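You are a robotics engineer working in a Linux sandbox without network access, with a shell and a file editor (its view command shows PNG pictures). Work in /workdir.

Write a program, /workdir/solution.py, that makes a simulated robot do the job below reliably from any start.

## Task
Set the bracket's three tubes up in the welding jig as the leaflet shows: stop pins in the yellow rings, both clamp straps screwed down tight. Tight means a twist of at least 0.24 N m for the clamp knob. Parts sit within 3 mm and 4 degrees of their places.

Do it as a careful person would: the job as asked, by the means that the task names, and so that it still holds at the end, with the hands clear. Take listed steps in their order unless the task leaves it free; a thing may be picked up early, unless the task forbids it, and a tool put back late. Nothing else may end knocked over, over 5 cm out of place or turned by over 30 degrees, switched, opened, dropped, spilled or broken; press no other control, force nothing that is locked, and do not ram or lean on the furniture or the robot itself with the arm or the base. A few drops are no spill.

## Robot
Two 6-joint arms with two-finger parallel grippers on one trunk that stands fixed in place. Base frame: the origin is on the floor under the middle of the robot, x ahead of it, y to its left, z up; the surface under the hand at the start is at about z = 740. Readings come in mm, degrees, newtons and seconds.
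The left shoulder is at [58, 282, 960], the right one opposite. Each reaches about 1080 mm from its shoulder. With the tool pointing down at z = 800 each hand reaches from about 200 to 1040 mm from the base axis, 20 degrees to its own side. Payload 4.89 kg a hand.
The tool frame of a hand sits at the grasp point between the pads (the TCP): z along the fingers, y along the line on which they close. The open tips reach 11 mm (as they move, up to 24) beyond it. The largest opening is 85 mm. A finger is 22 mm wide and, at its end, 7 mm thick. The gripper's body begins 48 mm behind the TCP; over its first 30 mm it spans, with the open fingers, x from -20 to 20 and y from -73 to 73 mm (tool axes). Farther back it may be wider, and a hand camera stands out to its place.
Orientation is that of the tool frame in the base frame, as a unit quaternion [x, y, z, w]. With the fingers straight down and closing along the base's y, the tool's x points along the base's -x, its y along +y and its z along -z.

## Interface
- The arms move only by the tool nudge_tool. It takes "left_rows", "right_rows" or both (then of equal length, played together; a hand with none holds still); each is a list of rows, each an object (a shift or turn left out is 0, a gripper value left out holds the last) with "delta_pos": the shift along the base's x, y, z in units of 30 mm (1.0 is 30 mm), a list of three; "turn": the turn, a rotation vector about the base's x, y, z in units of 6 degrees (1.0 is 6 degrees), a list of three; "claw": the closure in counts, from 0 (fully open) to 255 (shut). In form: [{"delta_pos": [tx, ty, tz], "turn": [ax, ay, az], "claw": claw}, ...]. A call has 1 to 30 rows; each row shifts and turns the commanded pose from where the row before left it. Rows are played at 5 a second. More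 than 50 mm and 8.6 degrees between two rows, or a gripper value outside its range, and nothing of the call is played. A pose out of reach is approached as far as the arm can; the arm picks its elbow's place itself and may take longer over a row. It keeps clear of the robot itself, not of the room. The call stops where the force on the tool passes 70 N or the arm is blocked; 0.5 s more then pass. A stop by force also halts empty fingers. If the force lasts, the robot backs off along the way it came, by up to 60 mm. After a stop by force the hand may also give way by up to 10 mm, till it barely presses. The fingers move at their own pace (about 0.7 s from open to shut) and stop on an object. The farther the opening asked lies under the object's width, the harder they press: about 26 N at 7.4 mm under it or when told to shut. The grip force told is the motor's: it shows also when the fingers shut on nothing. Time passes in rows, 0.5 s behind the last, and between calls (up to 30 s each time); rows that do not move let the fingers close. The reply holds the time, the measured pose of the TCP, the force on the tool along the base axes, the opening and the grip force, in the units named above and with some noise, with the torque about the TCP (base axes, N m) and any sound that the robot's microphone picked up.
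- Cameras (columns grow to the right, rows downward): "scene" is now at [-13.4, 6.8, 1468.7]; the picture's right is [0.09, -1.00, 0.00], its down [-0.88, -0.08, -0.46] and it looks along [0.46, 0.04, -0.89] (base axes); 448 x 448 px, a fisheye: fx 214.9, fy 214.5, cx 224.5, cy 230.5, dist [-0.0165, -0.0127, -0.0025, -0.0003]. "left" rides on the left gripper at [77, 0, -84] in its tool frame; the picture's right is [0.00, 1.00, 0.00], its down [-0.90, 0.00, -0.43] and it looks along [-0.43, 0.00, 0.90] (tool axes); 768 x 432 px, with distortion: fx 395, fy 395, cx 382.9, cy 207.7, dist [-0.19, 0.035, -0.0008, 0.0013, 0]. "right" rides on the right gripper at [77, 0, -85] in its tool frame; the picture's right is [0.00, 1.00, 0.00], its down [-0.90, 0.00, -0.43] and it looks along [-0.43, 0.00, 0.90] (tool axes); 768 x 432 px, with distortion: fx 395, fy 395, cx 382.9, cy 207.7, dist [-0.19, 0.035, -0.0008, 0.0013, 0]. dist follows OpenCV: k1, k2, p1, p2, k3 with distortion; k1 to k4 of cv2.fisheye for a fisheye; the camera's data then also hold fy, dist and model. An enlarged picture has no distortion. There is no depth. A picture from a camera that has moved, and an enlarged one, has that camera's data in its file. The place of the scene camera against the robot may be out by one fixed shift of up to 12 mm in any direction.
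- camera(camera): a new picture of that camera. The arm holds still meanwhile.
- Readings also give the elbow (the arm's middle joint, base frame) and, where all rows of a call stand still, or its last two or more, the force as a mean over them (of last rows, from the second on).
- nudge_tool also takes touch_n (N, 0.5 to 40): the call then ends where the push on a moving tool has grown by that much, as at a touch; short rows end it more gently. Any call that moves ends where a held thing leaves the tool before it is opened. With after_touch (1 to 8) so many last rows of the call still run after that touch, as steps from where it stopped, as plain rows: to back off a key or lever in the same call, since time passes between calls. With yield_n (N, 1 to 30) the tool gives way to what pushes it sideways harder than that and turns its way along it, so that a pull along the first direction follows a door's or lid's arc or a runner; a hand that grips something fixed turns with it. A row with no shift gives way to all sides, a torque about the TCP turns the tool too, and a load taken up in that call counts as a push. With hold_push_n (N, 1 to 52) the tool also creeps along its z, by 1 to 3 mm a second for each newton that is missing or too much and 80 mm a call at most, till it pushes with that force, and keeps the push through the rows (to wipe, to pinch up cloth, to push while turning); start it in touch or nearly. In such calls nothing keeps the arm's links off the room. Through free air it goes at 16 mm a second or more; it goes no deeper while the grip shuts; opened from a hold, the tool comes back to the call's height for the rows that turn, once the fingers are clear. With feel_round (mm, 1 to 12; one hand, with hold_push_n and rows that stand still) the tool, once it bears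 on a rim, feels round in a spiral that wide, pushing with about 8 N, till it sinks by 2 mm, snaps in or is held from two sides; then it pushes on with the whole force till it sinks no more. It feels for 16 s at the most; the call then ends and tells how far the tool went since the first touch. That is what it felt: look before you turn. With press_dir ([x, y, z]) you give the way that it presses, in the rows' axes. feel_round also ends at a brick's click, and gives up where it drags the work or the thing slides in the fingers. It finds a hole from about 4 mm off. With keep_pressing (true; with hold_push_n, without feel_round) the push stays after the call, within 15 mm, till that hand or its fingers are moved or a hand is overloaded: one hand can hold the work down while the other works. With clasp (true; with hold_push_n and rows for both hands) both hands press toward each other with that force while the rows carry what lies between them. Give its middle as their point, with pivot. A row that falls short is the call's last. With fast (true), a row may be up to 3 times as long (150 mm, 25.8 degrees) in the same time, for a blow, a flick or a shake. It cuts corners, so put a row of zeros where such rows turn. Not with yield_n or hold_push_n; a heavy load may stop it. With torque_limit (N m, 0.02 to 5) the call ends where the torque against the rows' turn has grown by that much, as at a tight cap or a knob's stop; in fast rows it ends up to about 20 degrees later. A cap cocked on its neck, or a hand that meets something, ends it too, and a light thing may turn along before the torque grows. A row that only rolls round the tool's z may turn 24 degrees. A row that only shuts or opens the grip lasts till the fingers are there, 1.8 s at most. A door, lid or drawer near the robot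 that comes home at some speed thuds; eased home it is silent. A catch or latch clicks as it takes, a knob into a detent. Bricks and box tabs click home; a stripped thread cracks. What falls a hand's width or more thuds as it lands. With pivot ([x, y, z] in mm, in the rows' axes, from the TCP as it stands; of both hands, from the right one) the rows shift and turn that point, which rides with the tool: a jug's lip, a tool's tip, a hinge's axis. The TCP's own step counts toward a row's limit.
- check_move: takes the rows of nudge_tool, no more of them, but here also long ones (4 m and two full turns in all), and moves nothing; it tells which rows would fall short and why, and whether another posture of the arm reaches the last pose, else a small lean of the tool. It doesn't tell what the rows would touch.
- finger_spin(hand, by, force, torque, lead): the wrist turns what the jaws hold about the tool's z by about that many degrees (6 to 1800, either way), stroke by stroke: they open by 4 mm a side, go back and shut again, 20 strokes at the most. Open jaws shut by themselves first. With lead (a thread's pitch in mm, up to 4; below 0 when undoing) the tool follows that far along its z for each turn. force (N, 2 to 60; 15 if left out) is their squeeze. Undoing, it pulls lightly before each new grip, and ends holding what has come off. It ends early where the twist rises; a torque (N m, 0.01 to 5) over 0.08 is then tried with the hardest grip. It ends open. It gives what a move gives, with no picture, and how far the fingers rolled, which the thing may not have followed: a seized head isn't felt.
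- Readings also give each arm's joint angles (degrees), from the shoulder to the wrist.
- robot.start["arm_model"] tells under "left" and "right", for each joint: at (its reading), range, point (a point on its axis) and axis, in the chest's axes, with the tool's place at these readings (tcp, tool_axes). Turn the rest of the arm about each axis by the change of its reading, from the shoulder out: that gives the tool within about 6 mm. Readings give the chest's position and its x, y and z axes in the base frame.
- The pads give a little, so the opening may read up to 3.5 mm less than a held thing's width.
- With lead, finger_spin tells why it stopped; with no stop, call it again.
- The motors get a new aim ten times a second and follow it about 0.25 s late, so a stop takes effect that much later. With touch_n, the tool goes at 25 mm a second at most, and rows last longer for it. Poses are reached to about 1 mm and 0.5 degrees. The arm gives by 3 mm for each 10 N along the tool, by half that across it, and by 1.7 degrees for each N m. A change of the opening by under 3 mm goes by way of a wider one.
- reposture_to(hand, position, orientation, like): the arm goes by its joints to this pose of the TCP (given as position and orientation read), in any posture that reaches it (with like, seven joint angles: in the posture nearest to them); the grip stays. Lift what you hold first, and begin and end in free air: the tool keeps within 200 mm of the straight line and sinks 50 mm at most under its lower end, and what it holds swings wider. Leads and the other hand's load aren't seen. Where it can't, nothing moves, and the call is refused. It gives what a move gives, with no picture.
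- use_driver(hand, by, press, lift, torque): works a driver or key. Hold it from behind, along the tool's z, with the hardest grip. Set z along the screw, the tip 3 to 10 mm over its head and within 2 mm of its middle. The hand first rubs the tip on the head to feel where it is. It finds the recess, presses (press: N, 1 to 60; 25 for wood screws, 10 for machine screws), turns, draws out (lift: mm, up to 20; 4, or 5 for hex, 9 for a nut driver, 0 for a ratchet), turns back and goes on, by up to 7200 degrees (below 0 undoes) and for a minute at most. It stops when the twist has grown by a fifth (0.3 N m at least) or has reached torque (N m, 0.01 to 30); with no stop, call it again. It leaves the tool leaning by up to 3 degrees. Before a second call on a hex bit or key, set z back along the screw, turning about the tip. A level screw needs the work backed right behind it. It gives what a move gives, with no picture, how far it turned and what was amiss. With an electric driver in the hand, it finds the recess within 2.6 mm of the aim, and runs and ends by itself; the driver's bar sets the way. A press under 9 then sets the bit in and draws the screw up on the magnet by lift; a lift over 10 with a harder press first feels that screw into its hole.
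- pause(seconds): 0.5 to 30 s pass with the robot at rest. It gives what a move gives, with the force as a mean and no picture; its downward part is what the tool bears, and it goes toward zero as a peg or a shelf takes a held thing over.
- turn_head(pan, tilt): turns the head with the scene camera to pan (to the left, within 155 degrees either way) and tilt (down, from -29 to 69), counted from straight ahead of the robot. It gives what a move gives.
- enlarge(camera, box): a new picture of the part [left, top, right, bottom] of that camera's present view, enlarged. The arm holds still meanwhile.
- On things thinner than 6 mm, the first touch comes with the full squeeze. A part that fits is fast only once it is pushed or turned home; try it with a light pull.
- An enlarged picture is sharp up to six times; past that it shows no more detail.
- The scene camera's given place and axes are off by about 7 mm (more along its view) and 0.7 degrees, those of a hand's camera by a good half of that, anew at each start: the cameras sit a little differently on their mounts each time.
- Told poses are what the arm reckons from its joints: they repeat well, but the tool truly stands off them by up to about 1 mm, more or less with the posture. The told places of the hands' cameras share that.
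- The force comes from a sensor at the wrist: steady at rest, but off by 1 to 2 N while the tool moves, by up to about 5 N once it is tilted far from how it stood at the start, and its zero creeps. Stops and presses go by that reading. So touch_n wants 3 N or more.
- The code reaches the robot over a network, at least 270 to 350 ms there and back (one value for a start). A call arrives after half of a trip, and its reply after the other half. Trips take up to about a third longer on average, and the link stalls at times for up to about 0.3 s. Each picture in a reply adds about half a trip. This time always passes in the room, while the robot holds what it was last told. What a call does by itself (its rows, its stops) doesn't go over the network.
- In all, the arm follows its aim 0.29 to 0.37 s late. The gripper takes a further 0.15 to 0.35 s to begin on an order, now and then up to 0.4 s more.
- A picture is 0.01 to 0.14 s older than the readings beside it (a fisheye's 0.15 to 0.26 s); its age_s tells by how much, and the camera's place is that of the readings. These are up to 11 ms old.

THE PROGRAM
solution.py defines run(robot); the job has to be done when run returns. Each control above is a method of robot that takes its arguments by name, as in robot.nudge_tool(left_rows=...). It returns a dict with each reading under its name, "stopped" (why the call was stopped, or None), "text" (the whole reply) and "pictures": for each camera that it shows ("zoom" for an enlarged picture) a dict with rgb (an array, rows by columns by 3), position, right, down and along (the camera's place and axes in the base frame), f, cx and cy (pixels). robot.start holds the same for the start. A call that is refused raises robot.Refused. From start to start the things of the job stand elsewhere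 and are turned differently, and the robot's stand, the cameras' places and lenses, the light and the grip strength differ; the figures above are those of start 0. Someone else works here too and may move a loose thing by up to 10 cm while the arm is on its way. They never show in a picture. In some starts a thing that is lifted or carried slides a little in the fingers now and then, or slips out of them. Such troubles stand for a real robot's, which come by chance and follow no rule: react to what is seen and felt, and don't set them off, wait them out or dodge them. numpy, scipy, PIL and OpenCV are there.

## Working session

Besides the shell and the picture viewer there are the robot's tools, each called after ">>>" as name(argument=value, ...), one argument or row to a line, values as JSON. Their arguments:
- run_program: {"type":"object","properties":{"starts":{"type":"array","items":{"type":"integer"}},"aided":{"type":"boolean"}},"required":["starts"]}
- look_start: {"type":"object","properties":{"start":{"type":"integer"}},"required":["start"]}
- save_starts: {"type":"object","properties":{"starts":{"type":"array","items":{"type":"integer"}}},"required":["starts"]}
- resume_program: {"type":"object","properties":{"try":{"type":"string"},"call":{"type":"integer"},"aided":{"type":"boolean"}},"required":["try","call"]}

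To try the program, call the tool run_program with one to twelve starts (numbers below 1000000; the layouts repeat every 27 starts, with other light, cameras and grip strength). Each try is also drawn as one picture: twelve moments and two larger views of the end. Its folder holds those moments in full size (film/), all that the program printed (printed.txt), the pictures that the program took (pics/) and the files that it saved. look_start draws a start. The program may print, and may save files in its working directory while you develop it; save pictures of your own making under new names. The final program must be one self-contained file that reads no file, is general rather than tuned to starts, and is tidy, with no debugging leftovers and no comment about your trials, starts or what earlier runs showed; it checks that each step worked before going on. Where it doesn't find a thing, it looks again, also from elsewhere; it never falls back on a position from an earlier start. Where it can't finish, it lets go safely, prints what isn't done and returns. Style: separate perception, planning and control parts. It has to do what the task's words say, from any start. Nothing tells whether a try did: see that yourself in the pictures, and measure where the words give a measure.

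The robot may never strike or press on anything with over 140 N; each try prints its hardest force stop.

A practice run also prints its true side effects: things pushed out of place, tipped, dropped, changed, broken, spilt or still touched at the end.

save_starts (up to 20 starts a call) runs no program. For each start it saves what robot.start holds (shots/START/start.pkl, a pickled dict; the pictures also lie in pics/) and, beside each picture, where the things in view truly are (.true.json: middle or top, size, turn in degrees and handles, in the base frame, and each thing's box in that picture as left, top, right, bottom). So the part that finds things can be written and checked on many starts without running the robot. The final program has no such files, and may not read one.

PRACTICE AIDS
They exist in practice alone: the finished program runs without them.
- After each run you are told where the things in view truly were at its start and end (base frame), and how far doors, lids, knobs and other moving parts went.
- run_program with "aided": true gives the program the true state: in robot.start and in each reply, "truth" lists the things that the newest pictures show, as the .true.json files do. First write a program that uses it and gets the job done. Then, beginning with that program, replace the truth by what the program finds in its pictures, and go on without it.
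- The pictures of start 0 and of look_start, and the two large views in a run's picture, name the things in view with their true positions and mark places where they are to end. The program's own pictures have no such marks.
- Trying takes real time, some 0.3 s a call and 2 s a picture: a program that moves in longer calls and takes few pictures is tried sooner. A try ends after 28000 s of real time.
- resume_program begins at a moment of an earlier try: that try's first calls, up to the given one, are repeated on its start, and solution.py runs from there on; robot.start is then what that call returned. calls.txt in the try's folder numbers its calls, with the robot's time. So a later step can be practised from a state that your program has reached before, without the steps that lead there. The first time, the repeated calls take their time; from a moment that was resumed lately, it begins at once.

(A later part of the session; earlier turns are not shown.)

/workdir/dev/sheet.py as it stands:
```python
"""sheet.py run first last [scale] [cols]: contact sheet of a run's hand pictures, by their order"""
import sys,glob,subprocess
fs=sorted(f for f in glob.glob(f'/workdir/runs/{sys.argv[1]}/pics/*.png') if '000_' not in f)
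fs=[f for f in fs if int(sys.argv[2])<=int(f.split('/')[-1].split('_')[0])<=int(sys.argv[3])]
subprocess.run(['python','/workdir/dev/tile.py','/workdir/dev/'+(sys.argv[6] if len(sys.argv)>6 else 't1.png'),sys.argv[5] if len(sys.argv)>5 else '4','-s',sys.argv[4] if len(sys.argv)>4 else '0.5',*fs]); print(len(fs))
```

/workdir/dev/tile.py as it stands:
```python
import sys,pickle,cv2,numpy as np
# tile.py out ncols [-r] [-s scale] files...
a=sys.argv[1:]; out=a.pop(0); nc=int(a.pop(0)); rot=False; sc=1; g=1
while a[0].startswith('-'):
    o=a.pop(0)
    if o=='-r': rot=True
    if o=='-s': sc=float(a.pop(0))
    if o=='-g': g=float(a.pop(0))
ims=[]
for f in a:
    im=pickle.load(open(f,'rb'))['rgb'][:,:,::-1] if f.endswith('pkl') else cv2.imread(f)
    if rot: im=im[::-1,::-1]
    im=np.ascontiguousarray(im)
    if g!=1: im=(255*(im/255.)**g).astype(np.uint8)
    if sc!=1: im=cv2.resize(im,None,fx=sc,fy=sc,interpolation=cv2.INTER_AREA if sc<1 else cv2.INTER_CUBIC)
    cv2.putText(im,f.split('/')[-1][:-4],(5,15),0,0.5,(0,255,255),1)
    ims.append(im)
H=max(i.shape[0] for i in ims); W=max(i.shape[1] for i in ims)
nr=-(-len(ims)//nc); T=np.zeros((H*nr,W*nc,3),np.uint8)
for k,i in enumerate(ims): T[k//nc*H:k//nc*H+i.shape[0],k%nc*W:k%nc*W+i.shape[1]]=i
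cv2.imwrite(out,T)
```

>>> run_program(
  starts=[54002,54003,54004,54005,54006,54007,54008],
)

```text
start 54002: the program ran to its end; ended at 1254 s after 453 calls; force stops 0; side effects: none; picture: runs/039_start54002/film.png
truly, at the start (base frame, mm): long leg tube middle [745.0, 228.0, 752.0], turned 171.0 degrees; short leg tube middle [836.0, 324.0, 752.0], turned 24.0 degrees; mitred brace middle [743.0, 468.0, 752.0], turned 30.0 degrees; stop pin middle [1004.0, -224.0, 764.0], turned 132.0 degrees; stop pin middle [637.0, -282.0, 764.0], turned 36.0 degrees; stop pin middle [810.0, -375.0, 764.0], turned 40.0 degrees; clamp strap middle [758.0, -235.0, 758.0], turned 0.0 degrees; clamp strap middle [760.0, -294.0, 758.0], turned -10.0 degrees; clamp knob middle [654.0, -362.0, 752.0], turned 3.0 degrees; clamp knob middle [638.0, -88.0, 752.0], turned 100.0 degrees
truly, at the end (base frame, mm): long leg tube middle [888.0, -13.0, 768.0], turned 90.0 degrees; short leg tube middle [788.0, 100.0, 768.0], turned 0.0 degrees; mitred brace middle [831.0, 43.0, 768.0], turned -45.0 degrees; stop pin middle [813.0, 25.0, 766.0], turned 167.0 degrees; stop pin middle [913.0, -75.0, 766.0], turned 57.0 degrees; stop pin middle [763.0, 125.0, 766.0], turned 78.0 degrees; clamp strap middle [850.0, -107.0, 785.0], turned 0.0 degrees; clamp strap middle [728.0, 62.0, 785.0], turned 90.0 degrees; clamp knob middle [728.0, 62.0, 801.0], turned -3.0 degrees; clamp knob middle [850.0, -107.0, 801.0], turned 58.0 degrees
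The knob on the long tube's strap is tight at 0.47 N m.
The knob on the short tube's strap is tight at 0.42 N m.
The bracket is set up and both knobs are tight.

start 54003: the program ran to its end; ended at 1301 s after 480 calls; force stops 0; side effects: none; picture: runs/039_start54003/film.png
truly, at the start (base frame, mm): long leg tube middle [741.0, 256.0, 752.0], turned -14.0 degrees; short leg tube middle [864.0, 423.0, 752.0], turned 6.0 degrees; mitred brace middle [710.0, 351.0, 752.0], turned 4.0 degrees; stop pin middle [850.0, -339.0, 764.0], turned -75.0 degrees; stop pin middle [1054.0, -368.0, 764.0], turned 134.0 degrees; stop pin middle [676.0, -192.0, 764.0], turned -95.0 degrees; clamp strap middle [767.0, -191.0, 744.0], turned -4.0 degrees; clamp strap middle [757.0, -295.0, 758.0], turned -7.0 degrees; clamp knob middle [621.0, -114.0, 752.0], turned -9.0 degrees
truly, at the end (base frame, mm): long leg tube middle [888.0, -13.0, 768.0], turned -90.0 degrees; short leg tube middle [787.0, 100.0, 768.0], turned 0.0 degrees; mitred brace middle [831.0, 43.0, 768.0], turned -44.0 degrees; stop pin middle [913.0, -76.0, 766.0], turned -63.0 degrees; stop pin middle [813.0, 24.0, 766.0], turned -178.0 degrees; stop pin middle [763.0, 125.0, 766.0], turned -68.0 degrees; clamp strap middle [728.0, 62.0, 785.0], turned 90.0 degrees; clamp strap middle [851.0, -107.0, 785.0], turned 0.0 degrees; clamp knob middle [850.0, -107.0, 801.0], turned 55.0 degrees; clamp knob middle [728.0, 62.0, 801.0], turned -33.0 degrees
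Trouble: the clamp knob has been moved.
The knob on the long tube's strap is tight at 0.55 N m.
Trouble: the clamp knob is no longer where it was.
The knob on the short tube's strap is tight at 0.53 N m.
The bracket is set up and both knobs are tight.

start 54004: the program ran to its end; ended at 1311 s after 484 calls; force stops 0; side effects: none; picture: runs/039_start54004/film.png
truly, at the start (base frame, mm): long leg tube middle [744.0, 211.0, 752.0], turned 173.0 degrees; short leg tube middle [788.0, 328.0, 752.0], turned 167.0 degrees; mitred brace middle [659.0, -9.0, 752.0], turned -78.0 degrees; stop pin middle [849.0, -264.0, 764.0], turned -13.0 degrees; stop pin middle [634.0, -157.0, 764.0], turned 117.0 degrees; stop pin middle [932.0, -497.0, 764.0], turned -120.0 degrees; clamp strap middle [753.0, -291.0, 758.0], turned 1.0 degrees; clamp strap middle [697.0, -374.0, 751.0], turned -20.0 degrees; clamp knob middle [694.0, -223.0, 752.0], turned -84.0 degrees; clamp knob middle [809.0, -468.0, 752.0], turned 69.0 degrees
truly, at the end (base frame, mm): long leg tube middle [888.0, -63.0, 768.0], turned -90.0 degrees; short leg tube middle [788.0, 50.0, 768.0], turned 180.0 degrees; mitred brace middle [831.0, -7.0, 768.0], turned -44.0 degrees; stop pin middle [913.0, -125.0, 766.0], turned 2.0 degrees; stop pin middle [813.0, -25.0, 766.0], turned 148.0 degrees; stop pin middle [763.0, 75.0, 766.0], turned -80.0 degrees; clamp strap middle [851.0, -157.0, 785.0], turned 0.0 degrees; clamp strap middle [728.0, 13.0, 785.0], turned 90.0 degrees; clamp knob middle [728.0, 12.0, 801.0], turned -165.0 degrees; clamp knob middle [850.0, -157.0, 801.0], turned 64.0 degrees
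Trouble: the fingers met something on their way to the short tube.
Trouble: the short tube is no longer where it was.
Trouble: the fingers shut to 0 mm, which is not the clamp strap.
The knob on the long tube's strap is tight at 0.43 N m.
The knob on the short tube's strap is tight at 0.51 N m.
The bracket is set up and both knobs are tight.

start 54005: the program ran to its end; ended at 1267 s after 461 calls; force stops 0; side effects: none; picture: runs/039_start54005/film.png
truly, at the start (base frame, mm): long leg tube middle [789.0, 269.0, 752.0], turned 9.0 degrees; short leg tube middle [878.0, 454.0, 752.0], turned -172.0 degrees; mitred brace middle [829.0, 349.0, 752.0], turned -2.0 degrees; stop pin middle [1093.0, -279.0, 764.0], turned 89.0 degrees; stop pin middle [1004.0, -180.0, 764.0], turned 101.0 degrees; stop pin middle [816.0, -338.0, 764.0], turned 151.0 degrees; clamp strap middle [723.0, -140.0, 744.0], turned 9.0 degrees; clamp strap middle [763.0, -289.0, 744.0], turned 3.0 degrees; clamp knob middle [672.0, -197.0, 752.0], turned 169.0 degrees; clamp knob middle [658.0, -276.0, 752.0], turned 39.0 degrees
truly, at the end (base frame, mm): long leg tube middle [888.0, 37.0, 768.0], turned -90.0 degrees; short leg tube middle [788.0, 150.0, 768.0], turned 180.0 degrees; mitred brace middle [831.0, 93.0, 768.0], turned -45.0 degrees; stop pin middle [813.0, 74.0, 766.0], turned 131.0 degrees; stop pin middle [763.0, 175.0, 766.0], turned 125.0 degrees; stop pin middle [914.0, -26.0, 766.0], turned 168.0 degrees; clamp strap middle [728.0, 113.0, 785.0], turned -91.0 degrees; clamp strap middle [850.0, -57.0, 785.0], turned 0.0 degrees; clamp knob middle [850.0, -57.0, 801.0], turned 148.0 degrees; clamp knob middle [728.0, 112.0,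 801.0], turned 25.0 degrees
The knob on the long tube's strap is tight at 0.44 N m.
The knob on the short tube's strap is tight at 0.50 N m.
The bracket is set up and both knobs are tight.

start 54006: the program ran to its end; ended at 1268 s after 485 calls; force stops 0; side effects: none; picture: runs/039_start54006/film.png
truly, at the start (base frame, mm): long leg tube middle [782.0, 267.0, 752.0], turned -165.0 degrees; short leg tube middle [765.0, 508.0, 752.0], turned -164.0 degrees; mitred brace middle [744.0, 377.0, 752.0], turned -21.0 degrees; stop pin middle [863.0, -152.0, 752.0], turned 177.0 degrees; stop pin middle [663.0, -37.0, 764.0], turned 49.0 degrees; stop pin middle [1014.0, -119.0, 764.0], turned -178.0 degrees; clamp strap middle [716.0, -140.0, 744.0], turned 7.0 degrees; clamp strap middle [697.0, -266.0, 754.0], turned 1.0 degrees; clamp knob middle [845.0, -293.0, 752.0], turned -60.0 degrees; clamp knob middle [760.0, -345.0, 752.0], turned 25.0 degrees
truly, at the end (base frame, mm): long leg tube middle [888.0, 37.0, 768.0], turned 90.0 degrees; short leg tube middle [788.0, 150.0, 768.0], turned 180.0 degrees; mitred brace middle [831.0, 93.0, 768.0], turned -44.0 degrees; stop pin middle [814.0, 75.0, 766.0], turned -36.0 degrees; stop pin middle [913.0, -26.0, 766.0], turned 44.0 degrees; stop pin middle [763.0, 175.0, 766.0], turned -164.0 degrees; clamp strap middle [729.0, 112.0, 785.0], turned 90.0 degrees; clamp strap middle [850.0, -57.0, 785.0], turned 0.0 degrees; clamp knob middle [728.0, 112.0, 801.0], turned -61.0 degrees; clamp knob middle [850.0, -57.0, 801.0], turned 17.0 degrees
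The knob on the long tube's strap is tight at 0.41 N m.
The knob on the short tube's strap is tight at 0.44 N m.
The bracket is set up and both knobs are tight.

start 54007: the program ran to its end; ended at 712 s after 266 calls; force stops 0; side effects: none; picture: runs/039_start54007/film.png
truly, at the start (base frame, mm): long leg tube middle [868.0, 153.0, 752.0], turned -18.0 degrees; short leg tube middle [881.0, 282.0, 752.0], turned -24.0 degrees; mitred brace middle [672.0, 226.0, 752.0], turned 118.0 degrees; stop pin middle [846.0, -304.0, 764.0], turned 130.0 degrees; stop pin middle [748.0, -412.0, 764.0], turned -46.0 degrees; clamp strap middle [668.0, -248.0, 744.0], turned 8.0 degrees; clamp strap middle [764.0, -362.0, 758.0], turned 1.0 degrees; clamp knob middle [703.0, -511.0, 752.0], turned 137.0 degrees; clamp knob middle [638.0, -474.0, 752.0], turned 140.0 degrees
truly, at the end (base frame, mm): long leg tube middle [888.0, -63.0, 768.0], turned -90.0 degrees; short leg tube middle [788.0, 50.0, 768.0], turned 0.0 degrees; mitred brace middle [712.0, 178.0, 752.0], turned 34.0 degrees; stop pin middle [914.0, -125.0, 766.0], turned 146.0 degrees; stop pin middle [763.0, 75.0, 766.0], turned -2.0 degrees; clamp strap middle [668.0, -248.0, 744.0], turned 8.0 degrees; clamp strap middle [764.0, -362.0, 758.0], turned 1.0 degrees; clamp knob middle [703.0, -511.0, 752.0], turned 137.0 degrees; clamp knob middle [638.0, -474.0, 752.0], turned 140.0 degrees
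Trouble: the brace slipped out of the fingers.
Trouble: the brace is no longer where it was.
Trouble: the brace is no longer where it was.
Trouble: the brace is no longer where it was.
Trouble: the brace is no longer where it was.
Trouble: the brace is no longer where it was.
Trouble: the brace is no longer where it was.
Trouble: the brace is no longer where it was.
Trouble: the brace is no longer where it was.
Trouble: the brace is no longer where it was.
Trouble: the brace is no longer where it was.
Trouble: the brace is no longer where it was.
Not done: brace, stop pin for the brace, strap on the long tube, strap on the short tube, knob on the long tube's strap, knob on the short tube's strap.

start 54008: the program ran to its end; ended at 1515 s after 576 calls; force stops 0; side effects: none; picture: runs/039_start54008/film.png
truly, at the start (base frame, mm): long leg tube middle [819.0, 319.0, 752.0], turned -166.0 degrees; short leg tube middle [1017.0, 505.0, 752.0], turned 160.0 degrees; mitred brace middle [759.0, 414.0, 752.0], turned -164.0 degrees; stop pin middle [829.0, -279.0, 764.0], turned -72.0 degrees; stop pin middle [807.0, -347.0, 764.0], turned -18.0 degrees; stop pin middle [892.0, -276.0, 764.0], turned 53.0 degrees; clamp strap middle [812.0, -124.0, 758.0], turned -3.0 degrees; clamp strap middle [808.0, -195.0, 758.0], turned 0.0 degrees; clamp knob middle [714.0, -169.0, 752.0], turned -114.0 degrees; clamp knob middle [837.0, -72.0, 752.0], turned -101.0 degrees
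truly, at the end (base frame, mm): long leg tube middle [938.0, 87.0, 768.0], turned 90.0 degrees; short leg tube middle [838.0, 200.0, 768.0], turned 0.0 degrees; mitred brace middle [881.0, 143.0, 768.0], turned -45.0 degrees; stop pin middle [863.0, 124.0, 766.0], turned -127.0 degrees; stop pin middle [813.0, 225.0, 766.0], turned 27.0 degrees; stop pin middle [963.0, 24.0, 766.0], turned 65.0 degrees; clamp strap middle [900.0, -7.0, 785.0], turned 0.0 degrees; clamp strap middle [778.0, 162.0, 785.0], turned 90.0 degrees; clamp knob middle [901.0, -7.0, 801.0], turned -146.0 degrees; clamp knob middle [723.0, -111.0, 755.0], turned 159.0 degrees
Trouble: the stop pin has been moved.
The knob on the long tube's strap is tight at 0.43 N m.
Trouble: the clamp knob slipped out of the fingers.
Trouble: the clamp knob stuck 6 mm over its seat.
Trouble: the clamp knob is no longer where it was.
Trouble: the clamp knob is no longer where it was.
Trouble: the clamp knob is no longer where it was.
Trouble: the clamp knob is no longer where it was.
Trouble: the clamp knob is no longer where it was.
Trouble: the clamp knob is no longer where it was.
Trouble: the clamp knob is no longer where it was.
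Trouble: the clamp knob is no longer where it was.
Trouble: the clamp knob is no longer where it was.
Trouble: the clamp knob is no longer where it was.
Not done: knob on the short tube's strap.
```

>>> run_program(
  starts=[54009,54010,54011,54012,54013,54014],
)

```text
start 54009: the program ran to its end; ended at 1250 s after 464 calls; force stops 0; side effects: none; picture: runs/040_start54009/film.png
truly, at the start (base frame, mm): long leg tube middle [833.0, 258.0, 752.0], turned -10.0 degrees; short leg tube middle [907.0, 486.0, 752.0], turned -125.0 degrees; mitred brace middle [795.0, 349.0, 752.0], turned 178.0 degrees; stop pin middle [659.0, -274.0, 764.0], turned 106.0 degrees; stop pin middle [951.0, -406.0, 764.0], turned -54.0 degrees; stop pin middle [777.0, -386.0, 764.0], turned -173.0 degrees; clamp strap middle [765.0, -139.0, 744.0], turned -8.0 degrees; clamp strap middle [812.0, -287.0, 744.0], turned -2.0 degrees; clamp knob middle [918.0, -144.0, 752.0], turned -56.0 degrees; clamp knob middle [702.0, -352.0, 752.0], turned -34.0 degrees
truly, at the end (base frame, mm): long leg tube middle [888.0, 37.0, 768.0], turned -90.0 degrees; short leg tube middle [788.0, 150.0, 768.0], turned 180.0 degrees; mitred brace middle [832.0, 93.0, 768.0], turned -46.0 degrees; stop pin middle [763.0, 175.0, 766.0], turned 132.0 degrees; stop pin middle [813.0, 74.0, 766.0], turned -5.0 degrees; stop pin middle [913.0, -26.0, 766.0], turned -149.0 degrees; clamp strap middle [728.0, 111.0, 785.0], turned 90.0 degrees; clamp strap middle [850.0, -57.0, 785.0], turned 0.0 degrees; clamp knob middle [728.0, 112.0, 801.0], turned -120.0 degrees; clamp knob middle [850.0, -57.0, 801.0], turned -36.0 degrees
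The knob on the long tube's strap is tight at 0.43 N m.
The knob on the short tube's strap is tight at 0.48 N m.
The bracket is set up and both knobs are tight.

start 54010: the program ran to its end; ended at 1387 s after 525 calls; force stops 0; side effects: none; picture: runs/040_start54010/film.png
truly, at the start (base frame, mm): long leg tube middle [835.0, 158.0, 752.0], turned 171.0 degrees; short leg tube middle [918.0, 375.0, 752.0], turned -36.0 degrees; mitred brace middle [836.0, 234.0, 752.0], turned -5.0 degrees; stop pin middle [873.0, -386.0, 764.0], turned 70.0 degrees; stop pin middle [737.0, -445.0, 764.0], turned -154.0 degrees; stop pin middle [672.0, -284.0, 764.0], turned 161.0 degrees; clamp strap middle [758.0, -285.0, 758.0], turned 0.0 degrees; clamp strap middle [762.0, -378.0, 752.0], turned 0.0 degrees; clamp knob middle [654.0, -486.0, 752.0], turned -116.0 degrees; clamp knob middle [767.0, -237.0, 752.0], turned 171.0 degrees
truly, at the end (base frame, mm): long leg tube middle [888.0, -63.0, 768.0], turned -90.0 degrees; short leg tube middle [788.0, 50.0, 768.0], turned 0.0 degrees; mitred brace middle [831.0, -6.0, 768.0], turned -45.0 degrees; stop pin middle [762.0, 76.0, 766.0], turned 102.0 degrees; stop pin middle [813.0, -25.0, 766.0], turned -20.0 degrees; stop pin middle [913.0, -125.0, 766.0], turned 178.0 degrees; clamp strap middle [851.0, -157.0, 785.0], turned 0.0 degrees; clamp strap middle [728.0, 13.0, 785.0], turned 90.0 degrees; clamp knob middle [851.0, -157.0, 801.0], turned -109.0 degrees; clamp knob middle [728.0, 13.0, 801.0], turned 171.0 degrees
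Trouble: the stop pin slipped out of the fingers.
Trouble: the brace slipped out of the fingers.
The knob on the long tube's strap is tight at 0.42 N m.
The knob on the short tube's strap is tight at 0.43 N m.
The bracket is set up and both knobs are tight.

start 54011: the program ran to its end; ended at 1518 s after 558 calls; force stops 0; side effects: none; picture: runs/040_start54011/film.png
truly, at the start (base frame, mm): long leg tube middle [935.0, 336.0, 752.0], turned -4.0 degrees; short leg tube middle [942.0, 562.0, 752.0], turned 140.0 degrees; mitred brace middle [904.0, 430.0, 752.0], turned -163.0 degrees; stop pin middle [883.0, -290.0, 764.0], turned 69.0 degrees; stop pin middle [744.0, -57.0, 764.0], turned 156.0 degrees; stop pin middle [948.0, -174.0, 764.0], turned 142.0 degrees; clamp strap middle [862.0, -93.0, 744.0], turned 1.0 degrees; clamp strap middle [856.0, -214.0, 758.0], turned 7.0 degrees; clamp knob middle [760.0, -209.0, 752.0], turned 79.0 degrees; clamp knob middle [978.0, -87.0, 752.0], turned -21.0 degrees
truly, at the end (base frame, mm): long leg tube middle [988.0, 87.0, 768.0], turned -90.0 degrees; short leg tube middle [888.0, 200.0, 768.0], turned 0.0 degrees; mitred brace middle [931.0, 143.0, 768.0], turned -45.0 degrees; stop pin middle [863.0, 225.0, 766.0], turned 112.0 degrees; stop pin middle [1013.0, 24.0, 766.0], turned 165.0 degrees; stop pin middle [913.0, 124.0, 766.0], turned -178.0 degrees; clamp strap middle [828.0, 162.0, 785.0], turned -90.0 degrees; clamp strap middle [950.0, -7.0, 785.0], turned 0.0 degrees; clamp knob middle [951.0, -7.0, 801.0], turned 73.0 degrees; clamp knob middle [828.0, 162.0, 801.0], turned -77.0 degrees
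Trouble: the brace has been moved.
Trouble: the brace is no longer where it was.
The knob on the long tube's strap is tight at 0.45 N m.
The knob on the short tube's strap is tight at 0.48 N m.
The bracket is set up and both knobs are tight.

start 54012: the program ran to its end; ended at 1271 s after 465 calls; force stops 0; side effects: none; picture: runs/040_start54012/film.png
truly, at the start (base frame, mm): long leg tube middle [753.0, 330.0, 752.0], turned 4.0 degrees; short leg tube middle [764.0, 515.0, 752.0], turned -36.0 degrees; mitred brace middle [810.0, 383.0, 752.0], turned 2.0 degrees; stop pin middle [679.0, -269.0, 764.0], turned -142.0 degrees; stop pin middle [836.0, -94.0, 752.0], turned -176.0 degrees; stop pin middle [706.0, -348.0, 764.0], turned 139.0 degrees; clamp strap middle [758.0, -135.0, 758.0], turned 0.0 degrees; clamp strap middle [753.0, -196.0, 758.0], turned 5.0 degrees; clamp knob middle [793.0, -278.0, 752.0], turned -166.0 degrees; clamp knob middle [655.0, -88.0, 752.0], turned 48.0 degrees
truly, at the end (base frame, mm): long leg tube middle [888.0, 87.0, 768.0], turned -90.0 degrees; short leg tube middle [787.0, 200.0, 768.0], turned 0.0 degrees; mitred brace middle [831.0, 143.0, 768.0], turned -45.0 degrees; stop pin middle [763.0, 225.0, 766.0], turned -110.0 degrees; stop pin middle [813.0, 125.0, 766.0], turned 19.0 degrees; stop pin middle [914.0, 24.0, 766.0], turned 168.0 degrees; clamp strap middle [850.0, -7.0, 785.0], turned 0.0 degrees; clamp strap middle [728.0, 163.0, 785.0], turned 90.0 degrees; clamp knob middle [728.0, 162.0, 801.0], turned -177.0 degrees; clamp knob middle [851.0, -7.0, 801.0], turned 15.0 degrees
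The knob on the long tube's strap is tight at 0.53 N m.
The knob on the short tube's strap is tight at 0.46 N m.
The bracket is set up and both knobs are tight.

start 54013: the program ran to its end; ended at 1364 s after 519 calls; force stops 0; side effects: none; picture: runs/040_start54013/film.png
truly, at the start (base frame, mm): long leg tube middle [822.0, 262.0, 752.0], turned 173.0 degrees; short leg tube middle [896.0, 486.0, 752.0], turned 152.0 degrees; mitred brace middle [819.0, 388.0, 752.0], turned -5.0 degrees; stop pin middle [859.0, -335.0, 764.0], turned 45.0 degrees; stop pin middle [888.0, -263.0, 764.0], turned -83.0 degrees; stop pin middle [1094.0, -167.0, 764.0], turned -17.0 degrees; clamp strap middle [809.0, -170.0, 758.0], turned -4.0 degrees; clamp strap middle [808.0, -262.0, 758.0], turned 1.0 degrees; clamp knob middle [768.0, -408.0, 752.0], turned -100.0 degrees; clamp knob middle [905.0, -163.0, 752.0], turned 46.0 degrees
truly, at the end (base frame, mm): long leg tube middle [938.0, 37.0, 768.0], turned 90.0 degrees; short leg tube middle [838.0, 150.0, 768.0], turned 180.0 degrees; mitred brace middle [881.0, 93.0, 768.0], turned -45.0 degrees; stop pin middle [964.0, -26.0, 766.0], turned 78.0 degrees; stop pin middle [813.0, 175.0, 766.0], turned -51.0 degrees; stop pin middle [864.0, 75.0, 766.0], turned 10.0 degrees; clamp strap middle [778.0, 112.0, 785.0], turned 90.0 degrees; clamp strap middle [900.0, -57.0, 785.0], turned 0.0 degrees; clamp knob middle [778.0, 112.0, 801.0], turned -114.0 degrees; clamp knob middle [900.0, -57.0, 801.0], turned 19.0 degrees
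Trouble: the short tube slipped out of the fingers.
The knob on the long tube's strap is tight at 0.45 N m.
The knob on the short tube's strap is tight at 0.52 N m.
The bracket is set up and both knobs are tight.

start 54014: the program ran to its end; ended at 1401 s after 506 calls; force stops 0; side effects: none; picture: runs/040_start54014/film.png
truly, at the start (base frame, mm): long leg tube middle [862.0, 262.0, 752.0], turned -3.0 degrees; short leg tube middle [729.0, 471.0, 752.0], turned -122.0 degrees; mitred brace middle [912.0, 340.0, 752.0], turned 162.0 degrees; stop pin middle [687.0, -32.0, 752.0], turned 86.0 degrees; stop pin middle [714.0, -214.0, 764.0], turned 34.0 degrees; stop pin middle [919.0, -143.0, 764.0], turned -176.0 degrees; clamp strap middle [808.0, -185.0, 758.0], turned 0.0 degrees; clamp strap middle [845.0, -290.0, 744.0], turned -22.0 degrees; clamp knob middle [861.0, -383.0, 752.0], turned -45.0 degrees; clamp knob middle [794.0, -386.0, 752.0], turned -9.0 degrees
truly, at the end (base frame, mm): long leg tube middle [938.0, 37.0, 768.0], turned -90.0 degrees; short leg tube middle [837.0, 150.0, 768.0], turned 180.0 degrees; mitred brace middle [881.0, 93.0, 768.0], turned -45.0 degrees; stop pin middle [863.0, 75.0, 766.0], turned -72.0 degrees; stop pin middle [813.0, 176.0, 766.0], turned 56.0 degrees; stop pin middle [963.0, -25.0, 766.0], turned -158.0 degrees; clamp strap middle [900.0, -57.0, 785.0], turned 0.0 degrees; clamp strap middle [778.0, 113.0, 785.0], turned 90.0 degrees; clamp knob middle [901.0, -57.0, 801.0], turned -55.0 degrees; clamp knob middle [778.0, 113.0, 801.0], turned -2.0 degrees
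The knob on the long tube's strap is tight at 0.51 N m.
The knob on the short tube's strap is tight at 0.46 N m.
The bracket is set up and both knobs are tight.
```

```bash
cd /workdir; ls runs/039_start54007/pics/*.png | sed 's/.*\///' | tail -62 | tr '\n' ' '; echo; ls runs/039_start54008/pics/*.png | sed 's/.*\///' | tail -85 | tr '\n' ' '; cat dev/lib.py; cat runs/039_start54007/pics/000_left.json
```

```text
116_left.png 118_left.png 121_left.png 124_left.png 129_left.png 153_left.png 156_left.png 158_left.png 160_left.png 162_left.png 166_left.png 170_left.png 195_left.png 198_left.png 200_left.png 202_left.png 204_left.png 209_left.png 217_left.png 219_left.png 222_left.png 224_left.png 226_left.png 228_left.png 231_left.png 233_left.png 235_left.png 237_left.png 239_left.png 242_left.png 244_left.png 246_left.png 248_left.png 250_left.png 253_left.png 255_left.png 257_left.png 259_left.png 261_left.png 264_left.png 266_left.png 268_left.png 270_left.png 272_left.png 275_left.png 277_left.png 279_left.png 281_left.png 283_left.png 285_left.png 288_left.png 290_left.png 292_left.png 294_left.png 296_left.png 298_left.png 301_left.png 303_left.png 305_left.png 307_left.png 309_left.png 311_left.png 
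271_left.png 274_left.png 277_right.png 279_right.png 282_right.png 286_right.png 291_right.png 302_right.png 305_right.png 307_right.png 309_right.png 311_right.png 314_right.png 319_right.png 328_right.png 331_right.png 334_right.png 337_right.png 339_right.png 342_right.png 346_right.png 355_right.png 357_right.png 359_right.png 361_right.png 363_right.png 366_right.png 368_right.png 372_right.png 376_right.png 386_right.png 390_right.png 392_right.png 506_right.png 508_right.png 510_right.png 513_right.png 515_right.png 518_right.png 526_right.png 528_right.png 530_right.png 533_right.png 535_right.png 539_right.png 543_right.png 548_right.png 557_left.png 559_left.png 562_left.png 565_left.png 567_left.png 569_left.png 571_left.png 573_left.png 575_left.png 577_left.png 579_left.png 581_left.png 583_left.png 585_left.png 587_left.png 589_left.png 592_left.png 594_left.png 596_left.png 598_left.png 600_left.png 602_left.png 604_left.png 606_left.png 608_left.png 610_left.png 612_left.png 614_left.png 616_left.png 618_left.png 620_left.png 623_left.png 625_left.png 627_left.png 629_left.png 631_left.png 633_left.png 635_left.png import sys,pickle,json,glob,time,os
for f in sorted(glob.glob('/workdir/src/*.py')): exec(compile(open(f).read(),f,'exec'))
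np.set_printoptions(suppress=True,linewidth=200,precision=1)
WOOD={}
def load(s,n):
    d=f'/workdir/runs/014_start{s}/'; p=pickle.load(open(d+n+'.pkl','rb')); m,j=pickle.load(open(d+'info.pkl','rb'))['left' if n[0]=='l' else 'right']
    v=View(p,m,p['tool'],p['opening']); k=(s,n[0])
    if k not in WOOD:
        WOOD[k]=None; WOOD[k]=wood_colour([load(s,n[0]+'c%d'%i)[0] for i in range(5)],j)
    v.wood=WOOD[k]
    return v,j,p
def wire(im,v,solid,col=(0,255,255),sc=1,off=(0,0)):
    P=solid.points; D=np.abs(P@solid.planes[:,:3].T+solid.planes[:,3])<0.02
    for i in range(len(P)):
        for k in range(i):
            if (D[i]&D[k]).sum()>=2:
                X=P[i]+np.linspace(0,1,12)[:,None]*(P[k]-P[i])
                if (((X-v.eye)@v.pose[:3,2])<10).any(): continue
                q=(v.project(X)+0.5-off)*sc-0.5
                cv2.polylines(im,[np.round(q*16).astype(np.int32)],False,col,1,cv2.LINE_AA,4)
def big(v,sc=2): return cv2.resize(v.rgb[:,:,::-1],None,fx=sc,fy=sc,interpolation=cv2.INTER_CUBIC)
def tile(ims,nc,out='/workdir/dev/t1.png'):
    H=max(i.shape[0] for i in ims); W=max(i.shape[1] for i in ims); nr=-(-len(ims)//nc); T=np.zeros((H*nr,W*nc,3),np.uint8)
    for k,i in enumerate(ims): T[k//nc*H:k//nc*H+i.shape[0],k%nc*W:k%nc*W+i.shape[1]]=i if i.ndim==3 else i[...,None]
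    cv2.imwrite(out,T)
NAMES={'stop pin':PIN,'clamp knob':KNOB,'clamp strap':STRAP,'long leg tube':LONG,'short leg tube':SHORT,'mitred brace':BRACE}
def true_pose(t):
    k=NAMES[t['name']]; c=np.array(t['centre'],float)
    if 'foot_top_z' in t and not t['tilt']: c[2]=np.mean(t['foot_top_z'])
    P=frame(c)@turn('z',t['yaw'])
    if k is PIN: P=P@shift(0,0,7)
    return k,P
def sil(v,solids,pose=np.eye(4)):
    m=np.zeros(v.rgb.shape[:2],np.uint8)
    for s in solids:
        X=apply(pose,s.skin(30) if norm(s.high-s.low)>60 else s.points)
        if (((X-v.eye)@v.pose[:3,2])<10).any(): continue
        cv2.fillConvexPoly(m,cv2.convexHull(np.round(v.project(X)).astype(np.int32)),1)
    return m
def draw(im,v,kind,pose,sc=1,col=(255,0,255)):
    P,N,_=silhouette(kind,pose,v); q=(v.project(P)+0.5)*sc-0.5
    for x in q[v.inside(v.project(P))]: cv2.circle(im,tuple(np.round(x*16).astype(int).tolist()),10,col,-1,cv2.LINE_AA,4)
def err(part,truth):
    c=[(t,*true_pose(t)) for t in truth if NAMES.get(t['name']) is part.kind]
    X=apply(part.pose,(0,0,-7)) if part.kind is PIN else part.centre
    t,k,P=min(c,key=lambda e:norm(np.array(e[0]['centre'])-X)); ctr=np.array(t['centre'],float); ctr[2]=np.mean(t['foot_top_z'])
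    lean=angle_between(part.pose[:3,2],UP); dy=wrapped(heading(part.pose[:3,0])-t['yaw']+18*(k is KNOB),{PIN:1e-9,KNOB:72,BRACE:360}.get(k,180))
    return f"{k.name[-5:]} {X-ctr} dyaw {dy:.1f} lean {lean:.0f}/{t['tilt']}"
def trace(*a): print(*a)
def truth_error(*a): return ''
BYNAME={k.name:k for k in KINDS}
class Run:
    def __init__(s,d):
        s.d=d if d[0]=='/' else '/workdir/runs/'+d; s.info=pickle.load(open(s.d+'/views.pkl','rb'))
        s.pics=[f for f in sorted(glob.glob(s.d+'/pics/*.png')) if '/000_' not in f]
        s.calls=[i['call'] for i in s.info]
    def view(s,call):
        n=s.calls.index(call); i=s.info[n]; v=View.__new__(View)
        v.rgb=cv2.imread(s.pics[n])[:,:,::-1].copy()
        for k in ("told","pose","focal","centre","distortion","size","tool","opening","wood"): setattr(v,k,i[k])
        v.info=i
        return v
    def scene(s,call):
        i=s.info[s.calls.index(call)]; sc=Scene(i['jig']); sc.leaflet=Solid(i['leaflet']); sc.parts=[Part(BYNAME[n],p.copy(),pl) for n,p,pl in i['parts']]
        return sc
    def before(s,call,n=2): return [c for c in s.calls if c<=call][-n:]
{"position": [530.4, 170.1, 1133.5], "right": [-0.0005, 1.0, 0.0006], "down": [0.9023, 0.0002, 0.431], "along": [0.431, 0.0007, -0.9023], "f": 395.0, "cx": 382.9, "cy": 207.7, "fy": 395.0, "dist": [-0.19, 0.035, -0.0008, 0.0013, 0], "model": "radial", "age_s": 0.046}
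```

```bash
cd /workdir && python dev/sheet.py 039_start54007 217 239 0.65 3 t1.png; python dev/sheet.py 039_start54008 526 577 0.5 4 t2.png
```

```text
11
18
```

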